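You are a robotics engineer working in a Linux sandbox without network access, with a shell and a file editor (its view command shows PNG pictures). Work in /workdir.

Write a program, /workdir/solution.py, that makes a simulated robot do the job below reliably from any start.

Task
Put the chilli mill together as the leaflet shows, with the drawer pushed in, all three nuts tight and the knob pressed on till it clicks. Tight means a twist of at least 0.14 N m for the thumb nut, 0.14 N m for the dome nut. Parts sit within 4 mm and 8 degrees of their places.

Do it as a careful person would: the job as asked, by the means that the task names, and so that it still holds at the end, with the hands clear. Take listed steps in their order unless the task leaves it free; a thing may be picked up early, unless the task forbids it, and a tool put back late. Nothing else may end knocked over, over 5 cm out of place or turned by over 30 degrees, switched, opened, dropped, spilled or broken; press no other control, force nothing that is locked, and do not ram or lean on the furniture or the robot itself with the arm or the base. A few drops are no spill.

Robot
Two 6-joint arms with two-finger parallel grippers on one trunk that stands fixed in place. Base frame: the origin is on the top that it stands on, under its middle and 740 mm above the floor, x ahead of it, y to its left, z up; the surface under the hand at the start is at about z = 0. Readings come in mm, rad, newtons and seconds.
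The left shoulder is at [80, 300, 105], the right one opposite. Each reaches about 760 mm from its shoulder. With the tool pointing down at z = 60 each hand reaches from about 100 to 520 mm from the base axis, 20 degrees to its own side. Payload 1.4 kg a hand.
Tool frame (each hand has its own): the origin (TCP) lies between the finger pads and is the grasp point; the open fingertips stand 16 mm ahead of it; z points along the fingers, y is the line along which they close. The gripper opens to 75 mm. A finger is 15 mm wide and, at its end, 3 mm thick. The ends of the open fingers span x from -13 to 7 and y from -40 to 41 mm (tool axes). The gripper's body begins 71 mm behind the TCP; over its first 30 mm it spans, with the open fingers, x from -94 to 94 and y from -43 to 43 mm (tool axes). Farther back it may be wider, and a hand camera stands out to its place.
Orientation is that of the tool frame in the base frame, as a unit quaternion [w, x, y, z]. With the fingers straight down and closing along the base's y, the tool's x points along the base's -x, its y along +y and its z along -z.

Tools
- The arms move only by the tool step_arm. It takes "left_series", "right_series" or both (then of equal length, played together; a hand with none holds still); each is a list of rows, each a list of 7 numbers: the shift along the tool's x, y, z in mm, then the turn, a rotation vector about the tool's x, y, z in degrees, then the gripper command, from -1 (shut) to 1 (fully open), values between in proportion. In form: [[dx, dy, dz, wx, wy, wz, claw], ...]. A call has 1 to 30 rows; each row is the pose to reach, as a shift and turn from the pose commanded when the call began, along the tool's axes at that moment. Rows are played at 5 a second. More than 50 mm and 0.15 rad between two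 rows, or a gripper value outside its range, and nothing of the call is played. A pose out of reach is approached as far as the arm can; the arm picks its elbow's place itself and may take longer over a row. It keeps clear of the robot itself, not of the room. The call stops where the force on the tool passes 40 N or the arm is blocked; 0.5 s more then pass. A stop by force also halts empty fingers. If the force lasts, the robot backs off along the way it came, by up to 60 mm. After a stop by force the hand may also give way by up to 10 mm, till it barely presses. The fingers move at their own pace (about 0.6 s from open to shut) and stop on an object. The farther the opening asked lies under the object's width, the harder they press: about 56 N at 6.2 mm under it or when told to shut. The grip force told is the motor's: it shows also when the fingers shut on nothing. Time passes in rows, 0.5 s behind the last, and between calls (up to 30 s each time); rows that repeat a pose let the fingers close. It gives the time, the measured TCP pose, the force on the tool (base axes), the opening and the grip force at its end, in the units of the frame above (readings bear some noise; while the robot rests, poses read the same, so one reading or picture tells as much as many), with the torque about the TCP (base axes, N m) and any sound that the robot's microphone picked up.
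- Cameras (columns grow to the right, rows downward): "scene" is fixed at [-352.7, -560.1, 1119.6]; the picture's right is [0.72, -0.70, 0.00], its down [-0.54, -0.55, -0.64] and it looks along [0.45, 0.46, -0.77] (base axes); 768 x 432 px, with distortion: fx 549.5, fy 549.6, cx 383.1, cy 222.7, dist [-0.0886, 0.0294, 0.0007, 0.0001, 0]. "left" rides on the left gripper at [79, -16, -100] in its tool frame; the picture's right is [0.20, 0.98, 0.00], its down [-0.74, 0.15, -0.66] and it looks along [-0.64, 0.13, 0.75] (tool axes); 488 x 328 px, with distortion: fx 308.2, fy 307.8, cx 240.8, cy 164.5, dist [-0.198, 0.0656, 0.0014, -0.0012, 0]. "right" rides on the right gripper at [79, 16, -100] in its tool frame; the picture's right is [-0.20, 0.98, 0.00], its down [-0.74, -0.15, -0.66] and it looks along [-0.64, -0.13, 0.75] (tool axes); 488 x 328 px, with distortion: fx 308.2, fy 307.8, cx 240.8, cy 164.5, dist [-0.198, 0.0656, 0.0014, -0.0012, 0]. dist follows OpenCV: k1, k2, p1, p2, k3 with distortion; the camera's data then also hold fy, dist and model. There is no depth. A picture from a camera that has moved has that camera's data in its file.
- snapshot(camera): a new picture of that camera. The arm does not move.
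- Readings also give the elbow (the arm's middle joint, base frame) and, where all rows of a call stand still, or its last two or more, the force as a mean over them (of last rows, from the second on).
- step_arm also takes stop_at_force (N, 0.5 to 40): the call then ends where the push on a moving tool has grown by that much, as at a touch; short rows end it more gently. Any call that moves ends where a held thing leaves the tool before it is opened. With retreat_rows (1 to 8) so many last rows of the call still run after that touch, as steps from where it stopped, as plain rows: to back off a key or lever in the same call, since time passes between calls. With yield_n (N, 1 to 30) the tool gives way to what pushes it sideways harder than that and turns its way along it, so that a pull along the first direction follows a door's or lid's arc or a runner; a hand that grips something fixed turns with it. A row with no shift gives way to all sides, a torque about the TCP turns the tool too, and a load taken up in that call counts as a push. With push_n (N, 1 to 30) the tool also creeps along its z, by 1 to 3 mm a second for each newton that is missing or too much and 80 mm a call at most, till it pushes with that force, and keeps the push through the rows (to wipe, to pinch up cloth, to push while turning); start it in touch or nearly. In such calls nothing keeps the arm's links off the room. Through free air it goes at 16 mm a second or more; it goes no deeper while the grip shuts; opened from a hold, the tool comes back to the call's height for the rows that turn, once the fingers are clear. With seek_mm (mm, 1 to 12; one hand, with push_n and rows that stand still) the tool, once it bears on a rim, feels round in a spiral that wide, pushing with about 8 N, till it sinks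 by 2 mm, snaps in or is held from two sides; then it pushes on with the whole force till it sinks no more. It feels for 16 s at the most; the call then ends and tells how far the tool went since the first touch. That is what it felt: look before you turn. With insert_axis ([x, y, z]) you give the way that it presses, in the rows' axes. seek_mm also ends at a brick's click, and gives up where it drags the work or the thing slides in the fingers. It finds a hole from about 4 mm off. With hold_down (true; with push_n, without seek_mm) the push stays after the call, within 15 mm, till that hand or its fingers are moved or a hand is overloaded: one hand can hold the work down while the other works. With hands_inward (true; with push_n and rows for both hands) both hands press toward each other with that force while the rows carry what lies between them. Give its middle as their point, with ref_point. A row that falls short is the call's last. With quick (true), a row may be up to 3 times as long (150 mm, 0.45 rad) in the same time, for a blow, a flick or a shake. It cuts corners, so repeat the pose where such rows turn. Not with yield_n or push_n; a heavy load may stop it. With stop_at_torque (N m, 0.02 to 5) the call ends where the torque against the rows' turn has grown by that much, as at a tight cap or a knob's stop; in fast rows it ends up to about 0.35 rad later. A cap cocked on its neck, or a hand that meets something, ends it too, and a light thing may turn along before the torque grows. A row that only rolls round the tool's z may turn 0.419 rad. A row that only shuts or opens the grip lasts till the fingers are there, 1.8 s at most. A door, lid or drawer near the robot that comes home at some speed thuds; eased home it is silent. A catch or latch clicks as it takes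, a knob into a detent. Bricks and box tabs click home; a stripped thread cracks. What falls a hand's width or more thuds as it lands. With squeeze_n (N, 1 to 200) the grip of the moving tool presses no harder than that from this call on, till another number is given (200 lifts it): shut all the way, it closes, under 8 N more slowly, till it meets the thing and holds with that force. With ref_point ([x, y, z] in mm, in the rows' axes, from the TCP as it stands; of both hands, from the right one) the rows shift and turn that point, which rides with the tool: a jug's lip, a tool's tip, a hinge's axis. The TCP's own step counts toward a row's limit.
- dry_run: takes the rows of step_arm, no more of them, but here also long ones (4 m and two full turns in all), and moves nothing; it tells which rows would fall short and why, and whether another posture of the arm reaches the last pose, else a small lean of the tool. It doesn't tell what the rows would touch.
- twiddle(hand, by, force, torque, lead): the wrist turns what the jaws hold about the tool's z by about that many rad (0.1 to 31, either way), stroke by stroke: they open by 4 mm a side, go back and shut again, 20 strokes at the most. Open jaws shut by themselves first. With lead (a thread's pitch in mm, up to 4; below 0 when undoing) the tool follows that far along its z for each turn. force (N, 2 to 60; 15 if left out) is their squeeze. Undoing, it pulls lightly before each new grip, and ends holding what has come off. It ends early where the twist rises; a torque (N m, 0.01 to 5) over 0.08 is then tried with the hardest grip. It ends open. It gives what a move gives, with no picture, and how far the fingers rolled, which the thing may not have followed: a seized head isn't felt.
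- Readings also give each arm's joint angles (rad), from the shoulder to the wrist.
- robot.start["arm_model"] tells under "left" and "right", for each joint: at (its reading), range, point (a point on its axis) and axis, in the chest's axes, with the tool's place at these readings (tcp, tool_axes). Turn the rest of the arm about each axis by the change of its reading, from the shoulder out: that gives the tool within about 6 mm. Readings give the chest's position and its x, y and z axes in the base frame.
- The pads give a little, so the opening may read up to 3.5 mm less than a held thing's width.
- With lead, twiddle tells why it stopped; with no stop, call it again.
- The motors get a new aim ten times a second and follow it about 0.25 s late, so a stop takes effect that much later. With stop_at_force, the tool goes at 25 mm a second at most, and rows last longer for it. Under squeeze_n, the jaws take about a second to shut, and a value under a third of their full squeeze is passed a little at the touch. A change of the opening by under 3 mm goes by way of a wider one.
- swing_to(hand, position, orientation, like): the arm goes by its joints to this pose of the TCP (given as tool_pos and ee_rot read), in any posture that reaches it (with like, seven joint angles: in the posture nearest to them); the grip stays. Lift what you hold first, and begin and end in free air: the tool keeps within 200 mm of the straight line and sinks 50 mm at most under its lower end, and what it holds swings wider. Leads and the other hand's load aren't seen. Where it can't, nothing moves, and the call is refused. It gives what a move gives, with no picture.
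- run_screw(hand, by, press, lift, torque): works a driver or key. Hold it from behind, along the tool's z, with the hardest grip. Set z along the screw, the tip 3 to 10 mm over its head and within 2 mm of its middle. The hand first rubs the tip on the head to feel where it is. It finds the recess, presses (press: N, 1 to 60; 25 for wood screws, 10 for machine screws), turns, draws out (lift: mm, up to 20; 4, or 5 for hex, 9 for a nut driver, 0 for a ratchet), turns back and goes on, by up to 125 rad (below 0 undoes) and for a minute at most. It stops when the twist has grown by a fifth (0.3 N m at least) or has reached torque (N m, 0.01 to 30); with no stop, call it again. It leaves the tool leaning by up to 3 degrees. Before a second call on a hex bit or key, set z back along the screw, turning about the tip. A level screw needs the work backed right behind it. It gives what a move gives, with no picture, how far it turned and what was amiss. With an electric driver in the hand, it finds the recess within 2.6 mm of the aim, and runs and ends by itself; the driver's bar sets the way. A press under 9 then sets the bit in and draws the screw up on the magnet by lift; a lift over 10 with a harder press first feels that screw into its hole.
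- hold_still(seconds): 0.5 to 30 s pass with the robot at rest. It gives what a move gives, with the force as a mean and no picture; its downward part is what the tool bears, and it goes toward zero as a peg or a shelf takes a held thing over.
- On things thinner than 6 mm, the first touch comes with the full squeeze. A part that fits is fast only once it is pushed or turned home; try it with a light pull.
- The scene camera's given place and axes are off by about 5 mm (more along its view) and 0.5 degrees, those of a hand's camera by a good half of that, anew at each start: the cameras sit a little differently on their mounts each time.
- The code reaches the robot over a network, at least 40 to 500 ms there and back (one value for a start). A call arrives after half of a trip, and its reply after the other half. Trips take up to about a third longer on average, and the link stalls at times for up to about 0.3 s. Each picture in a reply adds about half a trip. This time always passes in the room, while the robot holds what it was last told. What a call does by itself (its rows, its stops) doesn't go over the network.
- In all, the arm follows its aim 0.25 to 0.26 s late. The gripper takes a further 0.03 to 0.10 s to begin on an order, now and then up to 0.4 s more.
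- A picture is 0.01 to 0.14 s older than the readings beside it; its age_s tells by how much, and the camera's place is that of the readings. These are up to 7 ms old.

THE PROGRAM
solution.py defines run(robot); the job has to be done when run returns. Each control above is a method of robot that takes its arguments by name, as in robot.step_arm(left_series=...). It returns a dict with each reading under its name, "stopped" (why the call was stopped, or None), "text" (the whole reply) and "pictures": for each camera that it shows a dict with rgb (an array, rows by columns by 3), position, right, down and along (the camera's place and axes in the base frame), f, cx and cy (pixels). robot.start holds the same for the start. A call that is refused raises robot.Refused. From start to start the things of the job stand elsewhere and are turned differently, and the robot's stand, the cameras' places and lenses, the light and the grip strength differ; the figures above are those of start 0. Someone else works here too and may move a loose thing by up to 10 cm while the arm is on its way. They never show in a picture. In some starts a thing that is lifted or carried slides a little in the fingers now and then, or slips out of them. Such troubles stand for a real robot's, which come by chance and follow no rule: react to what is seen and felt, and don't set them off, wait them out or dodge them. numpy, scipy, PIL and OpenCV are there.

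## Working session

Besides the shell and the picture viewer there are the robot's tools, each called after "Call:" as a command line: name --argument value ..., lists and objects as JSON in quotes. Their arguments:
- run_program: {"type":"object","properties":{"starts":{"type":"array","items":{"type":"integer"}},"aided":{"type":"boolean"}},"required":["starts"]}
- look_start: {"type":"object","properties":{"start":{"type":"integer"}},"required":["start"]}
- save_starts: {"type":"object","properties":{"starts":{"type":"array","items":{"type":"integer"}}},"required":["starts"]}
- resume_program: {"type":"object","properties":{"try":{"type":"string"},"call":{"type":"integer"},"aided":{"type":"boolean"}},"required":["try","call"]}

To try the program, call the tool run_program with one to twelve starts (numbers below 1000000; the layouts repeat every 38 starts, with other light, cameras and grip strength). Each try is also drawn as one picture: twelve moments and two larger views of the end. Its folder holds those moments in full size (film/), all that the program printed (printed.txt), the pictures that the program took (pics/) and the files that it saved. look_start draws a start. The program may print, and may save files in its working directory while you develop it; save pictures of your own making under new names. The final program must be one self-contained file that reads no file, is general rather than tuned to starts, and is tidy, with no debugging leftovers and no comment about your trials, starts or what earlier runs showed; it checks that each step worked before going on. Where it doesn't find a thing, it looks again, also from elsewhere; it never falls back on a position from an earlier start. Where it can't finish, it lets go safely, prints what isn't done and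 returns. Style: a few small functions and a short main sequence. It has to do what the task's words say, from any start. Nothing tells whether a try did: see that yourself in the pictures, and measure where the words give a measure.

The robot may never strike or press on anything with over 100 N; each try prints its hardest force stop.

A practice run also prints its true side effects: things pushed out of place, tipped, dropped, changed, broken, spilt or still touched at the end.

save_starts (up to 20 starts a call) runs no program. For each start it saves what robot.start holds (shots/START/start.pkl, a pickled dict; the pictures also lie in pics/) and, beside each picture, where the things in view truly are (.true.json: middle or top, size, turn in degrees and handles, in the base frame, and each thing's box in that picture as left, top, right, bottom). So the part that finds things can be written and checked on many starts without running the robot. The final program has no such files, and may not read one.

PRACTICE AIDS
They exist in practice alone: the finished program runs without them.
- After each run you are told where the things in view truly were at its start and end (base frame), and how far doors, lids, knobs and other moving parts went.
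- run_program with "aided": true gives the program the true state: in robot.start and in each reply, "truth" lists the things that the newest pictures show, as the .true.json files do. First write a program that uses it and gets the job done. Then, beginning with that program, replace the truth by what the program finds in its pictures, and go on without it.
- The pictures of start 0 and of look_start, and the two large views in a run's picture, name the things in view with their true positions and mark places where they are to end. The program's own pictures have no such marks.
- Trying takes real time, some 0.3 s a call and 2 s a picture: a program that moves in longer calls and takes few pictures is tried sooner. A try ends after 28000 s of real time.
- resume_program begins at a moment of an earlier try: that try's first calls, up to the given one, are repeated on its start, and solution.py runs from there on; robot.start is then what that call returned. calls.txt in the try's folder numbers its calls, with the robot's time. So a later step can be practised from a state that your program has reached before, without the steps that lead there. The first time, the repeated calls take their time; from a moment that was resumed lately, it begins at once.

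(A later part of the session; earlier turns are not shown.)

Call:
run_program --starts '[1,7,9,13,15,20,22,27,30,31,35,37]' --aided true

```text
start 1: the program ran to its end; ended at 243 s after 64 calls; force stops 0; side effects: none; picture: runs/019_start1/film.png
truly, at the start (base frame, mm): burr spindle middle [345.0, 155.0, 71.0], turned -90.0 degrees; burr ring middle [140.0, 146.0, 19.0], turned -64.0 degrees; mill hopper middle [101.0, -108.0, 35.0], turned -72.0 degrees; hopper lid middle [302.0, 239.0, 21.0], turned -77.0 degrees; spacer ring middle [69.0, 48.0, 6.0], turned -85.0 degrees; mill crank middle [364.0, -329.0, 23.0], turned -61.0 degrees; thumb nut middle [392.0, 59.0, 18.0], turned 173.0 degrees; thumb nut middle [302.0, -379.0, 11.0], turned 130.0 degrees; dome nut middle [415.0, -129.0, 20.0], turned 8.0 degrees; crank knob middle [398.0, -78.0, 28.0], turned -127.0 degrees; oblong dish middle [220.0, -500.0, 6.0], turned 180.0 degrees; yellow drumette middle [220.0, -499.0, 19.0], turned -2.0 degrees; mill case middle [260.0, 10.0, 59.0], turned -90.0 degrees; leaflet middle [564.0, 10.0, 133.0], turned -91.0 degrees; white prep board middle [285.0, 10.0, 5.0], turned -90.0 degrees; red drumette middle [220.0, -562.0, 18.0], turned 176.0 degrees
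truly, at the end (base frame, mm): mill drawer middle [216.0, 373.0, 31.0], turned -84.0 degrees; burr spindle middle [345.0, 155.0, 71.0], turned -90.0 degrees; burr ring middle [140.0, 146.0, 19.0], turned -64.0 degrees; mill hopper middle [101.0, -108.0, 35.0], turned -72.0 degrees; hopper lid middle [302.0, 239.0, 21.0], turned -77.0 degrees; spacer ring middle [69.0, 48.0, 6.0], turned -85.0 degrees; mill crank middle [364.0, -329.0, 23.0], turned -61.0 degrees; thumb nut middle [392.0, 59.0, 18.0], turned 173.0 degrees; thumb nut middle [302.0, -379.0, 11.0], turned 130.0 degrees; dome nut middle [415.0, -129.0, 20.0], turned 8.0 degrees; crank knob middle [398.0, -78.0, 28.0], turned -127.0 degrees; brown drumette middle [220.0, -438.0, 18.0], turned -176.0 degrees; yellow drumette middle [220.0, -499.0, 19.0], turned -2.0 degrees; oblong dish middle [220.0, -500.0, 6.0], turned 180.0 degrees; red drumette middle [220.0, -562.0, 18.0], turned 176.0 degrees; dip tub middle [260.0, -700.0, 17.0], turned -90.0 degrees
0 drawer : no grip on the drawer leads to its place
0 drawer : no grip on the drawer leads to its place
0 drawer : no grip on the drawer leads to its place
FAILED
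calls 64 sim 242 real 569 cpu 141

start 7: the program ran to its end; ended at 339 s after 228 calls; force stops 0; side effects: none; picture: runs/019_start7/film.png
truly, at the start (base frame, mm): mill drawer middle [188.0, 354.0, 31.0], turned -141.0 degrees; burr spindle middle [395.0, 155.0, 71.0], turned -90.0 degrees; burr ring middle [164.0, -52.0, 16.0], turned -122.0 degrees; mill hopper middle [400.0, -282.0, 39.0], turned 30.0 degrees; hopper lid middle [182.0, 161.0, 21.0], turned 162.0 degrees; spacer ring middle [144.0, 22.0, 6.0], turned -82.0 degrees; mill crank middle [144.0, -168.0, 19.0], turned 165.0 degrees; thumb nut middle [214.0, -304.0, 18.0], turned 11.0 degrees; thumb nut middle [124.0, -242.0, 8.0], turned -88.0 degrees; dome nut middle [422.0, -178.0, 20.0], turned 5.0 degrees; crank knob middle [482.0, -131.0, 28.0], turned -141.0 degrees; brown drumette middle [270.0, -438.0, 18.0], turned -176.0 degrees; yellow drumette middle [270.0, -499.0, 19.0], turned -2.0 degrees; oblong dish middle [270.0, -500.0, 6.0], turned 180.0 degrees; mill case middle [310.0, 10.0, 59.0], turned -90.0 degrees; white prep board middle [335.0, 10.0, 5.0], turned -90.0 degrees
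truly, at the end (base frame, mm): mill drawer middle [290.0, 9.0, 53.0], turned -90.0 degrees; burr spindle middle [395.0, 155.0, 71.0], turned -90.0 degrees; burr ring middle [297.0, 211.0, 19.0], turned -116.0 degrees; mill hopper middle [400.0, -282.0, 39.0], turned 30.0 degrees; hopper lid middle [182.0, 161.0, 21.0], turned 162.0 degrees; spacer ring middle [144.0, 22.0, 6.0], turned -82.0 degrees; mill crank middle [144.0, -168.0, 19.0], turned 165.0 degrees; thumb nut middle [214.0, -304.0, 18.0], turned 11.0 degrees; thumb nut middle [124.0, -242.0, 8.0], turned -88.0 degrees; dome nut middle [422.0, -178.0, 20.0], turned 5.0 degrees; crank knob middle [482.0, -131.0, 28.0], turned -141.0 degrees; yellow drumette middle [270.0, -499.0, 19.0], turned -2.0 degrees; brown drumette middle [270.0, -438.0, 18.0], turned -176.0 degrees; oblong dish middle [270.0, -500.0, 6.0], turned 180.0 degrees; red drumette middle [270.0, -562.0, 18.0], turned 176.0 degrees; dip tub middle [310.0, -700.0, 17.0], turned -90.0 degrees
0 drawer : the left arm does not get to its place
0 drawer : the drawer has slid in the fingers
ALL DONE
calls 228 sim 339 real 772 cpu 81

start 9: the program ran to its end; ended at 120 s after 54 calls; force stops 0; side effects: none; picture: runs/019_start9/film.png
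truly, at the start (base frame, mm): mill drawer middle [396.0, 268.0, 31.0], turned 5.0 degrees; burr spindle middle [395.0, 155.0, 71.0], turned -90.0 degrees; burr ring middle [159.0, 241.0, 15.0], turned 129.0 degrees; mill hopper middle [433.0, -300.0, 39.0], turned -2.0 degrees; hopper lid middle [454.0, -19.0, 21.0], turned -153.0 degrees; spacer ring middle [323.0, 246.0, 16.0], turned -171.0 degrees; mill crank middle [331.0, -171.0, 23.0], turned -101.0 degrees; thumb nut middle [159.0, -194.0, 8.0], turned -110.0 degrees; thumb nut middle [217.0, -313.0, 18.0], turned 108.0 degrees; dome nut middle [130.0, -45.0, 10.0], turned 29.0 degrees; crank knob middle [430.0, -149.0, 28.0], turned -64.0 degrees; oblong dish middle [270.0, -500.0, 6.0], turned 180.0 degrees; mill case middle [310.0, 10.0, 59.0], turned -90.0 degrees; white prep board middle [335.0, 10.0, 5.0], turned -90.0 degrees; red drumette middle [270.0, -562.0, 18.0], turned 176.0 degrees; leaflet middle [611.0, -4.0, 133.0], turned -90.0 degrees
truly, at the end (base frame, mm): mill drawer middle [291.0, 11.0, 53.0], turned -90.0 degrees; burr spindle middle [395.0, 155.0, 71.0], turned -90.0 degrees; burr ring middle [159.0, 241.0, 15.0], turned 129.0 degrees; mill hopper middle [433.0, -300.0, 39.0], turned -2.0 degrees; hopper lid middle [454.0, -19.0, 21.0], turned -153.0 degrees; spacer ring middle [323.0, 246.0, 16.0], turned -171.0 degrees; mill crank middle [331.0, -171.0, 23.0], turned -101.0 degrees; thumb nut middle [159.0, -194.0, 8.0], turned -110.0 degrees; thumb nut middle [217.0, -313.0, 18.0], turned 108.0 degrees; dome nut middle [130.0, -45.0, 10.0], turned 29.0 degrees; crank knob middle [430.0, -149.0, 28.0], turned -64.0 degrees; yellow drumette middle [270.0, -499.0, 19.0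], turned -2.0 degrees; brown drumette middle [270.0, -438.0, 18.0], turned -176.0 degrees; oblong dish middle [270.0, -500.0, 6.0], turned 180.0 degrees; red drumette middle [270.0, -562.0, 18.0], turned 176.0 degrees; dip tub middle [310.0, -700.0, 17.0], turned -90.0 degrees
ALL DONE
calls 54 sim 120 real 268 cpu 32

start 13: the program ran to its end; ended at 223 s after 100 calls; force stops 0; side effects: none; picture: runs/019_start13/film.png
truly, at the start (base frame, mm): mill drawer middle [419.0, 390.0, 31.0], turned -21.0 degrees; burr spindle middle [395.0, 255.0, 71.0], turned -90.0 degrees; burr ring middle [187.0, 113.0, 19.0], turned 144.0 degrees; mill hopper middle [368.0, -76.0, 39.0], turned -47.0 degrees; hopper lid middle [275.0, 460.0, 21.0], turned -168.0 degrees; spacer ring middle [111.0, 30.0, 6.0], turned -7.0 degrees; mill crank middle [183.0, -224.0, 23.0], turned 3.0 degrees; thumb nut middle [349.0, -224.0, 18.0], turned -53.0 degrees; thumb nut middle [140.0, -115.0, 8.0], turned -146.0 degrees; dome nut middle [272.0, -283.0, 14.0], turned 64.0 degrees; crank knob middle [460.0, 48.0, 28.0], turned -130.0 degrees; brown drumette middle [270.0, -338.0, 18.0], turned -176.0 degrees; mill case middle [310.0, 110.0, 59.0], turned -90.0 degrees; yellow drumette middle [270.0, -399.0, 19.0], turned -2.0 degrees; oblong dish middle [270.0, -400.0, 6.0], turned 180.0 degrees; white prep board middle [335.0, 110.0, 5.0], turned -90.0 degrees
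truly, at the end (base frame, mm): mill drawer middle [290.0, 111.0, 53.0], turned -90.0 degrees; burr spindle middle [395.0, 255.0, 71.0], turned -90.0 degrees; burr ring middle [265.0, 292.0, 19.0], turned -119.0 degrees; mill hopper middle [368.0, -76.0, 39.0], turned -47.0 degrees; hopper lid middle [275.0, 460.0, 21.0], turned -168.0 degrees; spacer ring middle [111.0, 30.0, 6.0], turned -7.0 degrees; mill crank middle [183.0, -224.0, 23.0], turned 3.0 degrees; thumb nut middle [349.0, -224.0, 18.0], turned -53.0 degrees; thumb nut middle [140.0, -115.0, 8.0], turned -146.0 degrees; dome nut middle [272.0, -283.0, 14.0], turned 64.0 degrees; crank knob middle [460.0, 48.0, 28.0], turned -130.0 degrees; yellow drumette middle [270.0, -399.0, 19.0], turned -2.0 degrees; red drumette middle [270.0, -462.0, 18.0], turned 176.0 degrees; oblong dish middle [270.0, -400.0, 6.0], turned 180.0 degrees; brown drumette middle [270.0, -338.0, 18.0], turned -176.0 degrees; dip tub middle [310.0, -600.0, 17.0], turned -90.0 degrees
ALL DONE
calls 100 sim 223 real 517 cpu 72

start 15: the program ran to its end; ended at 329 s after 150 calls; force stops 0; side effects: none; picture: runs/019_start15/film.png
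truly, at the start (base frame, mm): mill drawer middle [352.0, 252.0, 31.0], turned 38.0 degrees; burr spindle middle [395.0, 155.0, 71.0], turned -90.0 degrees; burr ring middle [423.0, 36.0, 19.0], turned -159.0 degrees; mill hopper middle [442.0, -144.0, 39.0], turned 74.0 degrees; hopper lid middle [163.0, 231.0, 17.0], turned 143.0 degrees; spacer ring middle [298.0, 379.0, 16.0], turned 83.0 degrees; mill crank middle [145.0, 110.0, 19.0], turned -136.0 degrees; thumb nut middle [328.0, -165.0, 18.0], turned 57.0 degrees; thumb nut middle [200.0, -70.0, 18.0], turned -47.0 degrees; dome nut middle [336.0, -355.0, 20.0], turned -165.0 degrees; crank knob middle [373.0, -266.0, 28.0], turned 161.0 degrees; brown drumette middle [270.0, -438.0, 18.0], turned -176.0 degrees; oblong dish middle [270.0, -500.0, 6.0], turned 180.0 degrees; mill case middle [310.0, 10.0, 59.0], turned -90.0 degrees; white prep board middle [335.0, 10.0, 5.0], turned -90.0 degrees; leaflet middle [620.0, -16.0, 133.0], turned -90.0 degrees
truly, at the end (base frame, mm): mill drawer middle [290.0, 9.0, 53.0], turned -90.0 degrees; burr spindle middle [395.0, 155.0, 71.0], turned -90.0 degrees; burr ring middle [423.0, 36.0, 19.0], turned -159.0 degrees; mill hopper middle [442.0, -144.0, 39.0], turned 74.0 degrees; hopper lid middle [163.0, 231.0, 17.0], turned 143.0 degrees; spacer ring middle [298.0, 379.0, 16.0], turned 83.0 degrees; mill crank middle [145.0, 110.0, 19.0], turned -136.0 degrees; thumb nut middle [328.0, -165.0, 18.0], turned 57.0 degrees; thumb nut middle [200.0, -70.0, 18.0], turned -47.0 degrees; dome nut middle [336.0, -355.0, 20.0], turned -165.0 degrees; crank knob middle [373.0, -266.0, 28.0], turned 161.0 degrees; brown drumette middle [270.0, -438.0, 18.0],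 turned -176.0 degrees; yellow drumette middle [270.0, -499.0, 19.0], turned -2.0 degrees; oblong dish middle [270.0, -500.0, 6.0], turned 180.0 degrees; red drumette middle [270.0, -562.0, 18.0], turned 176.0 degrees; dip tub middle [310.0, -700.0, 17.0], turned -90.0 degrees
0 drawer : the right arm does not get to its place
0 drawer : the right arm does not get to its place
ALL DONE
calls 150 sim 329 real 622 cpu 49

start 20: the program ran to its end; ended at 529 s after 278 calls; force stops 0; side effects: none; picture: runs/019_start20/film.png
truly, at the start (base frame, mm): mill drawer middle [229.0, 354.0, 31.0], turned 27.0 degrees; burr spindle middle [395.0, 205.0, 71.0], turned -90.0 degrees; burr ring middle [152.0, 242.0, 14.0], turned 117.0 degrees; mill hopper middle [423.0, -270.0, 39.0], turned -28.0 degrees; hopper lid middle [457.0, 89.0, 21.0], turned -89.0 degrees; spacer ring middle [459.0, 190.0, 16.0], turned 57.0 degrees; mill crank middle [153.0, -4.0, 19.0], turned 47.0 degrees; thumb nut middle [214.0, -238.0, 18.0], turned -70.0 degrees; thumb nut middle [191.0, 70.0, 18.0], turned 65.0 degrees; dome nut middle [432.0, -103.0, 20.0], turned -59.0 degrees; crank knob middle [248.0, -310.0, 28.0], turned 51.0 degrees; brown drumette middle [270.0, -388.0, 18.0], turned -176.0 degrees; yellow drumette middle [270.0, -449.0, 19.0], turned -2.0 degrees; oblong dish middle [270.0, -450.0, 6.0], turned 180.0 degrees; mill case middle [310.0, 60.0, 59.0], turned -90.0 degrees; white prep board middle [335.0, 60.0, 5.0], turned -90.0 degrees
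truly, at the end (base frame, mm): mill drawer middle [264.0, 341.0, 31.0], turned 0.0 degrees; burr spindle middle [395.0, 205.0, 71.0], turned -90.0 degrees; burr ring middle [152.0, 242.0, 14.0], turned 117.0 degrees; mill hopper middle [423.0, -270.0, 39.0], turned -28.0 degrees; hopper lid middle [457.0, 89.0, 21.0], turned -89.0 degrees; spacer ring middle [459.0, 190.0, 16.0], turned 57.0 degrees; mill crank middle [385.0, 340.0, 23.0], turned -59.0 degrees; thumb nut middle [214.0, -238.0, 18.0], turned -70.0 degrees; thumb nut middle [303.0, 236.0, 18.0], turned 67.0 degrees; dome nut middle [432.0, -103.0, 20.0], turned -59.0 degrees; crank knob middle [248.0, -310.0, 28.0], turned 51.0 degrees; yellow drumette middle [270.0, -449.0, 19.0], turned -2.0 degrees; brown drumette middle [270.0, -388.0, 18.0], turned -176.0 degrees; oblong dish middle [270.0, -450.0, 6.0], turned 180.0 degrees; red drumette middle [270.0, -512.0, 18.0], turned 176.0 degrees; mill case middle [310.0, 60.0, 59.0], turned -90.0 degrees
0 drawer : the right arm does not get to its place
0 drawer : the right arm does not get to its place
0 drawer : the drawer cannot be picked up
FAILED
calls 278 sim 528 real 984 cpu 124

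start 22: the program ran to its end; ended at 233 s after 83 calls; force stops 0; side effects: none; picture: runs/019_start22/film.png
truly, at the start (base frame, mm): mill drawer middle [393.0, 337.0, 31.0], turned -49.0 degrees; burr spindle middle [395.0, 155.0, 71.0], turned -90.0 degrees; burr ring middle [143.0, 71.0, 9.0], turned -107.0 degrees; mill hopper middle [409.0, -310.0, 39.0], turned -61.0 degrees; hopper lid middle [460.0, 177.0, 21.0], turned -13.0 degrees; spacer ring middle [282.0, 383.0, 16.0], turned 91.0 degrees; mill crank middle [458.0, 63.0, 23.0], turned 77.0 degrees; thumb nut middle [160.0, -252.0, 12.0], turned -84.0 degrees; thumb nut middle [156.0, -104.0, 8.0], turned 87.0 degrees; dome nut middle [254.0, -213.0, 20.0], turned -19.0 degrees; yellow drumette middle [270.0, -499.0, 19.0], turned -2.0 degrees; oblong dish middle [270.0, -500.0, 6.0], turned 180.0 degrees; mill case middle [310.0, 10.0, 59.0], turned -90.0 degrees; white prep board middle [335.0, 10.0, 5.0], turned -90.0 degrees; red drumette middle [270.0, -562.0, 18.0], turned 176.0 degrees; leaflet middle [615.0, 10.0, 133.0], turned -90.0 degrees
truly, at the end (base frame, mm): mill drawer middle [291.0, 11.0, 53.0], turned -90.0 degrees; burr spindle middle [395.0, 155.0, 71.0], turned -90.0 degrees; burr ring middle [143.0, 71.0, 9.0], turned -107.0 degrees; mill hopper middle [409.0, -310.0, 39.0], turned -61.0 degrees; hopper lid middle [460.0, 177.0, 21.0], turned -13.0 degrees; spacer ring middle [282.0, 383.0, 16.0], turned 91.0 degrees; mill crank middle [458.0, 63.0, 23.0], turned 77.0 degrees; thumb nut middle [160.0, -252.0, 12.0], turned -84.0 degrees; thumb nut middle [156.0, -104.0, 8.0], turned 87.0 degrees; dome nut middle [254.0, -213.0, 20.0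], turned -19.0 degrees; crank knob middle [254.0, -383.0, 18.0], turned -31.0 degrees; brown drumette middle [270.0, -438.0, 18.0], turned -176.0 degrees; yellow drumette middle [270.0, -499.0, 19.0], turned -2.0 degrees; oblong dish middle [270.0, -500.0, 6.0], turned 180.0 degrees; red drumette middle [270.0, -562.0, 18.0], turned 176.0 degrees; dip tub middle [310.0, -700.0, 17.0], turned -90.0 degrees
ALL DONE
calls 83 sim 233 real 503 cpu 75

start 27: the program ran to its end; ended at 436 s after 218 calls; force stops 0; side effects: none; picture: runs/019_start27/film.png
truly, at the start (base frame, mm): mill drawer middle [352.0, 777.0, 31.0], turned 130.0 degrees; burr ring middle [310.0, 619.0, 19.0], turned 90.0 degrees; mill hopper middle [265.0, 124.0, 39.0], turned -104.0 degrees; hopper lid middle [155.0, 449.0, 16.0], turned 149.0 degrees; spacer ring middle [435.0, 439.0, 16.0], turned -58.0 degrees; mill crank middle [137.0, 130.0, 18.0], turned 27.0 degrees; thumb nut middle [325.0, 282.0, 18.0], turned 177.0 degrees; thumb nut middle [361.0, 32.0, 18.0], turned -14.0 degrees; dome nut middle [456.0, 239.0, 20.0], turned 68.0 degrees; crank knob middle [450.0, 325.0, 28.0], turned 144.0 degrees; dip tub middle [310.0, -300.0, 17.0], turned -90.0 degrees; mill case middle [310.0, 410.0, 59.0], turned -90.0 degrees; red drumette middle [270.0, -162.0, 18.0], turned 176.0 degrees; white prep board middle [335.0, 410.0, 5.0], turned -90.0 degrees; yellow drumette middle [270.0, -99.0, 19.0], turned -2.0 degrees; oblong dish middle [270.0, -100.0, 6.0], turned 180.0 degrees
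truly, at the end (base frame, mm): mill drawer middle [290.0, 410.0, 53.0], turned -90.0 degrees; burr spindle middle [395.0, 555.0, 71.0], turned -90.0 degrees; burr ring middle [385.0, 615.0, 19.0], turned 88.0 degrees; mill hopper middle [265.0, 124.0, 39.0], turned -104.0 degrees; hopper lid middle [229.0, 570.0, 21.0], turned 153.0 degrees; spacer ring middle [435.0, 439.0, 16.0], turned -59.0 degrees; mill crank middle [137.0, 130.0, 18.0], turned 27.0 degrees; thumb nut middle [325.0, 282.0, 18.0], turned 177.0 degrees; thumb nut middle [361.0, 32.0, 18.0], turned -14.0 degrees; dome nut middle [456.0, 239.0, 20.0], turned 68.0 degrees; crank knob middle [450.0, 325.0, 28.0], turned 144.0 degrees; mill case middle [311.0, 410.0, 59.0], turned -90.0 degrees; white prep board middle [335.0, 410.0, 5.0], turned -90.0 degrees; dip tub middle [310.0, -300.0, 17.0], turned -90.0 degrees; leaflet middle [464.0, -480.0, 133.0], turned -90.0 degrees; red drumette middle [270.0, -162.0, 18.0], turned 176.0 degrees
0 drawer : the left arm does not get to its place
ALL DONE
calls 217 sim 435 real 820 cpu 77

start 30: the program ran to its end; ended at 243 s after 113 calls; force stops 0; side effects: none; picture: runs/019_start30/film.png
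truly, at the start (base frame, mm): mill drawer middle [263.0, 283.0, 31.0], turned 76.0 degrees; burr spindle middle [395.0, 105.0, 71.0], turned -90.0 degrees; burr ring middle [156.0, -4.0, 14.0], turned 106.0 degrees; mill hopper middle [423.0, -366.0, 39.0], turned 138.0 degrees; hopper lid middle [152.0, 71.0, 16.0], turned -96.0 degrees; spacer ring middle [267.0, 199.0, 16.0], turned -159.0 degrees; mill crank middle [471.0, -82.0, 23.0], turned 67.0 degrees; thumb nut middle [142.0, -234.0, 8.0], turned 13.0 degrees; thumb nut middle [165.0, -146.0, 10.0], turned 91.0 degrees; dome nut middle [224.0, -419.0, 20.0], turned 140.0 degrees; crank knob middle [283.0, -435.0, 18.0], turned -77.0 degrees; brown drumette middle [270.0, -488.0, 18.0], turned -176.0 degrees; mill case middle [310.0, -40.0, 59.0], turned -90.0 degrees; white prep board middle [335.0, -40.0, 5.0], turned -90.0 degrees; yellow drumette middle [270.0, -549.0, 19.0], turned -2.0 degrees; oblong dish middle [270.0, -550.0, 6.0], turned 180.0 degrees
truly, at the end (base frame, mm): mill drawer middle [290.0, -40.0, 53.0], turned -90.0 degrees; burr spindle middle [395.0, 105.0, 71.0], turned -90.0 degrees; burr ring middle [305.0, 120.0, 19.0], turned 149.0 degrees; mill hopper middle [423.0, -366.0, 39.0], turned 138.0 degrees; hopper lid middle [152.0, 71.0, 16.0], turned -96.0 degrees; spacer ring middle [267.0, 199.0, 16.0], turned -159.0 degrees; mill crank middle [471.0, -82.0, 23.0], turned 67.0 degrees; thumb nut middle [142.0, -234.0, 8.0], turned 13.0 degrees; thumb nut middle [165.0, -146.0, 10.0], turned 91.0 degrees; dome nut middle [224.0, -419.0, 20.0], turned 140.0 degrees; crank knob middle [283.0, -435.0, 18.0], turned -77.0 degrees; brown drumette middle [270.0, -488.0,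 18.0], turned -176.0 degrees; yellow drumette middle [270.0, -549.0, 19.0], turned -2.0 degrees; oblong dish middle [270.0, -550.0, 6.0], turned 180.0 degrees; red drumette middle [270.0, -612.0, 18.0], turned 176.0 degrees; dip tub middle [310.0, -750.0, 17.0], turned -90.0 degrees
0 drawer : the burr ring has slid in the fingers
ALL DONE
calls 113 sim 243 real 537 cpu 70

start 31: the program ran to its end; ended at 198 s after 88 calls; force stops 0; side effects: none; picture: runs/019_start31/film.png
truly, at the start (base frame, mm): mill drawer middle [428.0, 227.0, 31.0], turned 81.0 degrees; burr spindle middle [395.0, 155.0, 71.0], turned -90.0 degrees; burr ring middle [278.0, 160.0, 19.0], turned -35.0 degrees; mill hopper middle [434.0, -129.0, 39.0], turned 93.0 degrees; hopper lid middle [222.0, 376.0, 21.0], turned -16.0 degrees; spacer ring middle [167.0, 227.0, 12.0], turned -115.0 degrees; mill crank middle [121.0, -11.0, 13.0], turned 112.0 degrees; thumb nut middle [160.0, -339.0, 8.0], turned 117.0 degrees; thumb nut middle [287.0, -199.0, 18.0], turned 146.0 degrees; dome nut middle [346.0, -416.0, 12.0], turned 168.0 degrees; crank knob middle [197.0, -189.0, 28.0], turned -22.0 degrees; brown drumette middle [270.0, -438.0, 18.0], turned -176.0 degrees; oblong dish middle [270.0, -500.0, 6.0], turned -180.0 degrees; mill case middle [310.0, 10.0, 59.0], turned -90.0 degrees; white prep board middle [335.0, 10.0, 5.0], turned -90.0 degrees; leaflet middle [615.0, 49.0, 133.0], turned -88.0 degrees
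truly, at the end (base frame, mm): mill drawer middle [290.0, 9.0, 53.0], turned -90.0 degrees; burr spindle middle [395.0, 155.0, 71.0], turned -90.0 degrees; burr ring middle [278.0, 160.0, 19.0], turned -35.0 degrees; mill hopper middle [434.0, -129.0, 39.0], turned 93.0 degrees; hopper lid middle [222.0, 376.0, 21.0], turned -16.0 degrees; spacer ring middle [167.0, 227.0, 12.0], turned -115.0 degrees; mill crank middle [121.0, -11.0, 13.0], turned 112.0 degrees; thumb nut middle [160.0, -339.0, 8.0], turned 117.0 degrees; thumb nut middle [287.0, -199.0, 18.0], turned 146.0 degrees; dome nut middle [346.0, -416.0, 12.0], turned 168.0 degrees; crank knob middle [197.0, -189.0, 28.0], turned -22.0 degrees; yellow drumette middle [270.0, -499.0, 19.0], turned -2.0 degrees; brown drumette middle [270.0, -438.0, 18.0], turned -176.0 degrees; oblong dish middle [270.0, -500.0, 6.0], turned -180.0 degrees; red drumette middle [270.0, -562.0, 18.0], turned 176.0 degrees; dip tub middle [310.0, -700.0, 17.0], turned -90.0 degrees
ALL DONE
calls 88 sim 198 real 388 cpu 37

start 35: the program ran to its end; ended at 555 s after 182 calls; force stops 0; side effects: none; picture: runs/019_start35/film.png
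truly, at the start (base frame, mm): mill drawer middle [297.0, 506.0, 29.0], turned 20.0 degrees; burr spindle middle [395.0, 255.0, 71.0], turned -90.0 degrees; burr ring middle [389.0, 374.0, 19.0], turned 1.0 degrees; mill hopper middle [357.0, -67.0, 39.0], turned -170.0 degrees; hopper lid middle [170.0, 179.0, 19.0], turned -95.0 degrees; spacer ring middle [273.0, 392.0, 16.0], turned -65.0 degrees; mill crank middle [136.0, -126.0, 13.0], turned -136.0 degrees; thumb nut middle [162.0, -224.0, 8.0], turned -63.0 degrees; thumb nut middle [152.0, 109.0, 8.0], turned 131.0 degrees; dome nut middle [334.0, -207.0, 20.0], turned -44.0 degrees; crank knob middle [75.0, -38.0, 13.0], turned -92.0 degrees; brown drumette middle [270.0, -338.0, 18.0], turned -176.0 degrees; mill case middle [310.0, 110.0, 59.0], turned -90.0 degrees; yellow drumette middle [270.0, -399.0, 19.0], turned -2.0 degrees; oblong dish middle [270.0, -400.0, 6.0], turned 180.0 degrees; white prep board middle [335.0, 110.0, 5.0], turned -90.0 degrees
truly, at the end (base frame, mm): mill drawer middle [290.0, 109.0, 53.0], turned -90.0 degrees; burr spindle middle [395.0, 255.0, 71.0], turned -90.0 degrees; burr ring middle [389.0, 374.0, 19.0], turned 1.0 degrees; mill hopper middle [357.0, -67.0, 39.0], turned -170.0 degrees; hopper lid middle [246.0, 291.0, 21.0], turned 1.0 degrees; mill crank middle [136.0, -126.0, 13.0], turned -136.0 degrees; thumb nut middle [162.0, -224.0, 8.0], turned -63.0 degrees; thumb nut middle [152.0, 109.0, 8.0], turned 131.0 degrees; dome nut middle [334.0, -207.0, 20.0], turned -44.0 degrees; crank knob middle [75.0, -38.0, 13.0], turned -92.0 degrees; yellow drumette middle [270.0, -399.0, 19.0], turned -2.0 degrees; red drumette middle [270.0, -462.0, 18.0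], turned 176.0 degrees; oblong dish middle [270.0, -400.0, 6.0], turned 180.0 degrees; brown drumette middle [270.0, -338.0, 18.0], turned -176.0 degrees; dip tub middle [310.0, -600.0, 17.0], turned -90.0 degrees; mill case middle [310.0, 110.0, 59.0], turned -90.0 degrees
ALL DONE
calls 182 sim 555 real 900 cpu 123

start 37: the program ran to its end; ended at 605 s after 528 calls; force stops 0; side effects: none; picture: runs/019_start37/film.png
truly, at the start (base frame, mm): mill drawer middle [339.0, 557.0, 31.0], turned 108.0 degrees; burr spindle middle [395.0, 355.0, 71.0], turned -90.0 degrees; burr ring middle [159.0, 468.0, 14.0], turned 2.0 degrees; mill hopper middle [410.0, 56.0, 39.0], turned -180.0 degrees; hopper lid middle [416.0, 414.0, 21.0], turned -4.0 degrees; spacer ring middle [182.0, 525.0, 16.0], turned -38.0 degrees; mill crank middle [162.0, 241.0, 20.0], turned 119.0 degrees; thumb nut middle [420.0, 295.0, 18.0], turned 105.0 degrees; thumb nut middle [165.0, 68.0, 10.0], turned -34.0 degrees; dome nut middle [466.0, 154.0, 20.0], turned 2.0 degrees; crank knob middle [133.0, -98.0, 18.0], turned -46.0 degrees; mill case middle [310.0, 210.0, 59.0], turned -90.0 degrees; white prep board middle [335.0, 210.0, 5.0], turned -90.0 degrees; brown drumette middle [270.0, -238.0, 18.0], turned -176.0 degrees; yellow drumette middle [270.0, -299.0, 19.0], turned -2.0 degrees; oblong dish middle [270.0, -300.0, 6.0], turned 180.0 degrees
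truly, at the end (base frame, mm): mill drawer middle [285.0, 448.0, 31.0], turned 30.0 degrees; burr spindle middle [395.0, 355.0, 71.0], turned -90.0 degrees; burr ring middle [158.0, 468.0, 14.0], turned 2.0 degrees; mill hopper middle [410.0, 56.0, 39.0], turned -180.0 degrees; hopper lid middle [416.0, 414.0, 21.0], turned -4.0 degrees; mill crank middle [286.0, -50.0, 23.0], turned -31.0 degrees; thumb nut middle [420.0, 295.0, 18.0], turned 105.0 degrees; thumb nut middle [165.0, 68.0, 10.0], turned -34.0 degrees; dome nut middle [466.0, 154.0, 20.0], turned 2.0 degrees; crank knob middle [133.0, -98.0, 18.0], turned -46.0 degrees; mill case middle [310.0, 210.0, 59.0], turned -90.0 degrees; white prep board middle [335.0, 210.0, 5.0], turned -90.0 degrees; red drumette middle [270.0, -362.0, 18.0], turned 176.0 degrees; dip tub middle [310.0, -500.0, 17.0], turned -90.0 degrees; yellow drumette middle [270.0, -299.0, 19.0], turned -2.0 degrees; oblong dish middle [270.0, -300.0, 6.0], turned 180.0 degrees
0 drawer : the drawer cannot be picked up
0 drawer : the drawer cannot be picked up
0 drawer : the drawer cannot be picked up
FAILED
calls 528 sim 605 real 1328 cpu 198
```

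```bash
cd /workdir/dev; ls; wc -l src/*; cat build.py; cat exp.py; cat g.sh; cat o.sh
```

```text
__pycache__
build.py
bundle.py
cal.py
cal0.py
cams.pkl
case.py
cl.py
ed.py
eng.py
exp.py
free.txt
g.sh
harness.py
kin.py
mill.py
mont.py
o.sh
ov.py
parts.py
rec.py
replay.py
src
src_015
sweeps.py
tab.py
truth.py
z.py
zc.py
zz.py
   69 src/10_geometry.py
  193 src/20_shapes.py
  181 src/30_vision.py
  312 src/40_arm.py
  204 src/50_plan.py
   78 src/60_find.py
  226 src/65_search.py
  160 src/70_handle.py
  307 src/80_fit.py
   38 src/90_main.py
 1768 total
import glob
open('/workdir/dev/mill.py','w').write(''.join(open(f).read() for f in sorted(glob.glob('/workdir/dev/src/*.py'))).rstrip()+'\n')
import harness as H; from harness import log,state
import traceback,time
H.trace('plan','approach')
from truth import *
TRUE={}
def tru(*names):
    return ' '.join('%s%s y%d t%d'%(t['name'].split()[-1],np.array(t['centre']),t['yaw'],t['tilt']) for t in H.R.last.get('truth',[]) if (not names or any(n in t['name'] for n in names)) and t['name'] in NAMES and (t['centre'][2]>65 or names and names[0] in t['name']))
def spy(name,after=None,before=None,quiet=False):
    f=getattr(mill,name)
    def g(*a,**k):
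        if before: before(*a)
        q=H.QUIET[0]; H.QUIET[0]=q or quiet
        try: r=f(*a,**k)
        finally: H.QUIET[0]=q
        if after: after(r,*a)
        return r
    g.__name__=name; setattr(mill,name,g); mill.STEPS=tuple((g if s is f else s,seat) for s,seat in mill.STEPS)
def desc(p): return '%s %s lean %.0f'%(p.kind.name,p.middle.round(),lean(p.pose))
def recog(r,b,v,bare,*a):
    for p in b.loose: H.mark(v,v.edges([p],b.things())[:,0])
    for s in r: H.mark(v,s+np.random.randn(200,3)*2,0)
    log('recognise',len(r),'left; missing',[k.name for k in b.missing()])
spy('find_mill',lambda r,b: log('MILL',untwist(b.case.pose)),quiet=True)
spy('recognise',recog,quiet=True)
spy('identify',lambda r,b,v,s,t: log('   identify',s.round(),t,'->',desc(r[0]),'%.2f'%r[1]) if r[1]>.4 else 0,quiet=True)
spy('close_look',before=lambda b,p,*a: log('close_look',p.round()))
spy('search',lambda r,b,d: log('SEARCHED',[desc(p) for p in b.loose],'missing',[k.name for k in b.missing()]))
spy('nut_height',lambda r,b,a,n,g: log('HEIGHT %.1f'%r,tru('nut','crank')))
spy('stroke',lambda r,a,t,w: log('   stroke T',np.array(r[a.side+'_wrist_torque']),'w',a.opening))
spy('best_stroke',lambda r,*a: log('best_stroke',r[0].side,len(r[1]),'tilt %.0f'%(180-lean(r[1][0]))))
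spy('regard_load',lambda r,b,a: log('  load',a.load.kind.name,untwist(inv(b.case.pose)@a.load.pose),tru(a.load.kind.name.split()[-1],'spindle')))
spy('press',lambda r,a,F: log('press',F,r[a.side+'_contact_force']))
spy('release',lambda r,b,*a: log('RELEASED',r.kind.name,tru()))
spy('let_go',lambda r,b,a: log('let go',a.tool[:3,3]))
def attempt(b,name,f,*a,tries=5):
    log('STEP',name); H.save(name.split()[0],b)
    for k in range(tries):
        try: f(b,*a); log('DONE',name); return True
        except Trouble as e:
            log('TROUBLE',e); print(name,':',e)
            try: mill.recover(b)
            except Trouble as e: log('TROUBLE in recover',e); print('recover:',e)
def steps(b,which,tries=5,limit=1e9):
    for i in which:
        f,seat=mill.STEPS[i]
        if H.R.sim>limit or not attempt(b,'%d %s'%(i,seat.kind.name),f,seat,tries=tries): return
    H.save('end',b)
    for a in b.arms: mill.make_room(b,a)
    return True
def main(robot,which,tries=5,ck=None,limit=1e9):
    R=H.begin(robot)
    try:
        b=H.restore(ck) if ck else Bench(R)
        if ck or attempt(b,'S',mill.survey,tries=2): print('ALL DONE' if steps(b,which,tries,limit) else 'FAILED')
    except Exception: log(traceback.format_exc()); print(traceback.format_exc()[-600:])
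    finally: H.end()
#!/bin/bash
# g.sh RUN lo hi keep-pattern
f=$(ls -d /workdir/runs/${1/_/_start} | head -1)/out.txt
awk -v lo=$2 -v hi=$3 '{n=substr($1,2)+0} n>=lo&&n<=hi' $f | grep -E "${4:-.}" | sed -E 's/ [0-9]+s\]/]/; s/([0-9]\.[0-9])[0-9]/\1/g; s/\. /  /g; s/\.\]/]/g; s/ +/ /g; s/\[ /[/g; s/ \]/]/g' | cut -c1-${5:-170}
#!/bin/bash
# o.sh RUN lo hi [pattern-to-drop]
f=$(ls -d /workdir/runs/$1* | head -1)/out.txt
awk -v lo=$2 -v hi=$3 '{n=substr($1,2)+0} n>=lo&&n<=hi' $f | grep -vE "${4:-XXXX}" | sed -E 's/ [0-9]+s\]/]/; s/([0-9]\.[0-9])[0-9]/\1/g; s/\. /  /g; s/\.\]/]/g; s/ +/ /g; s/\[ /[/g; s/ \]/]/g' | sed -E 's/ s0\./ s./' | cut -c1-190
```

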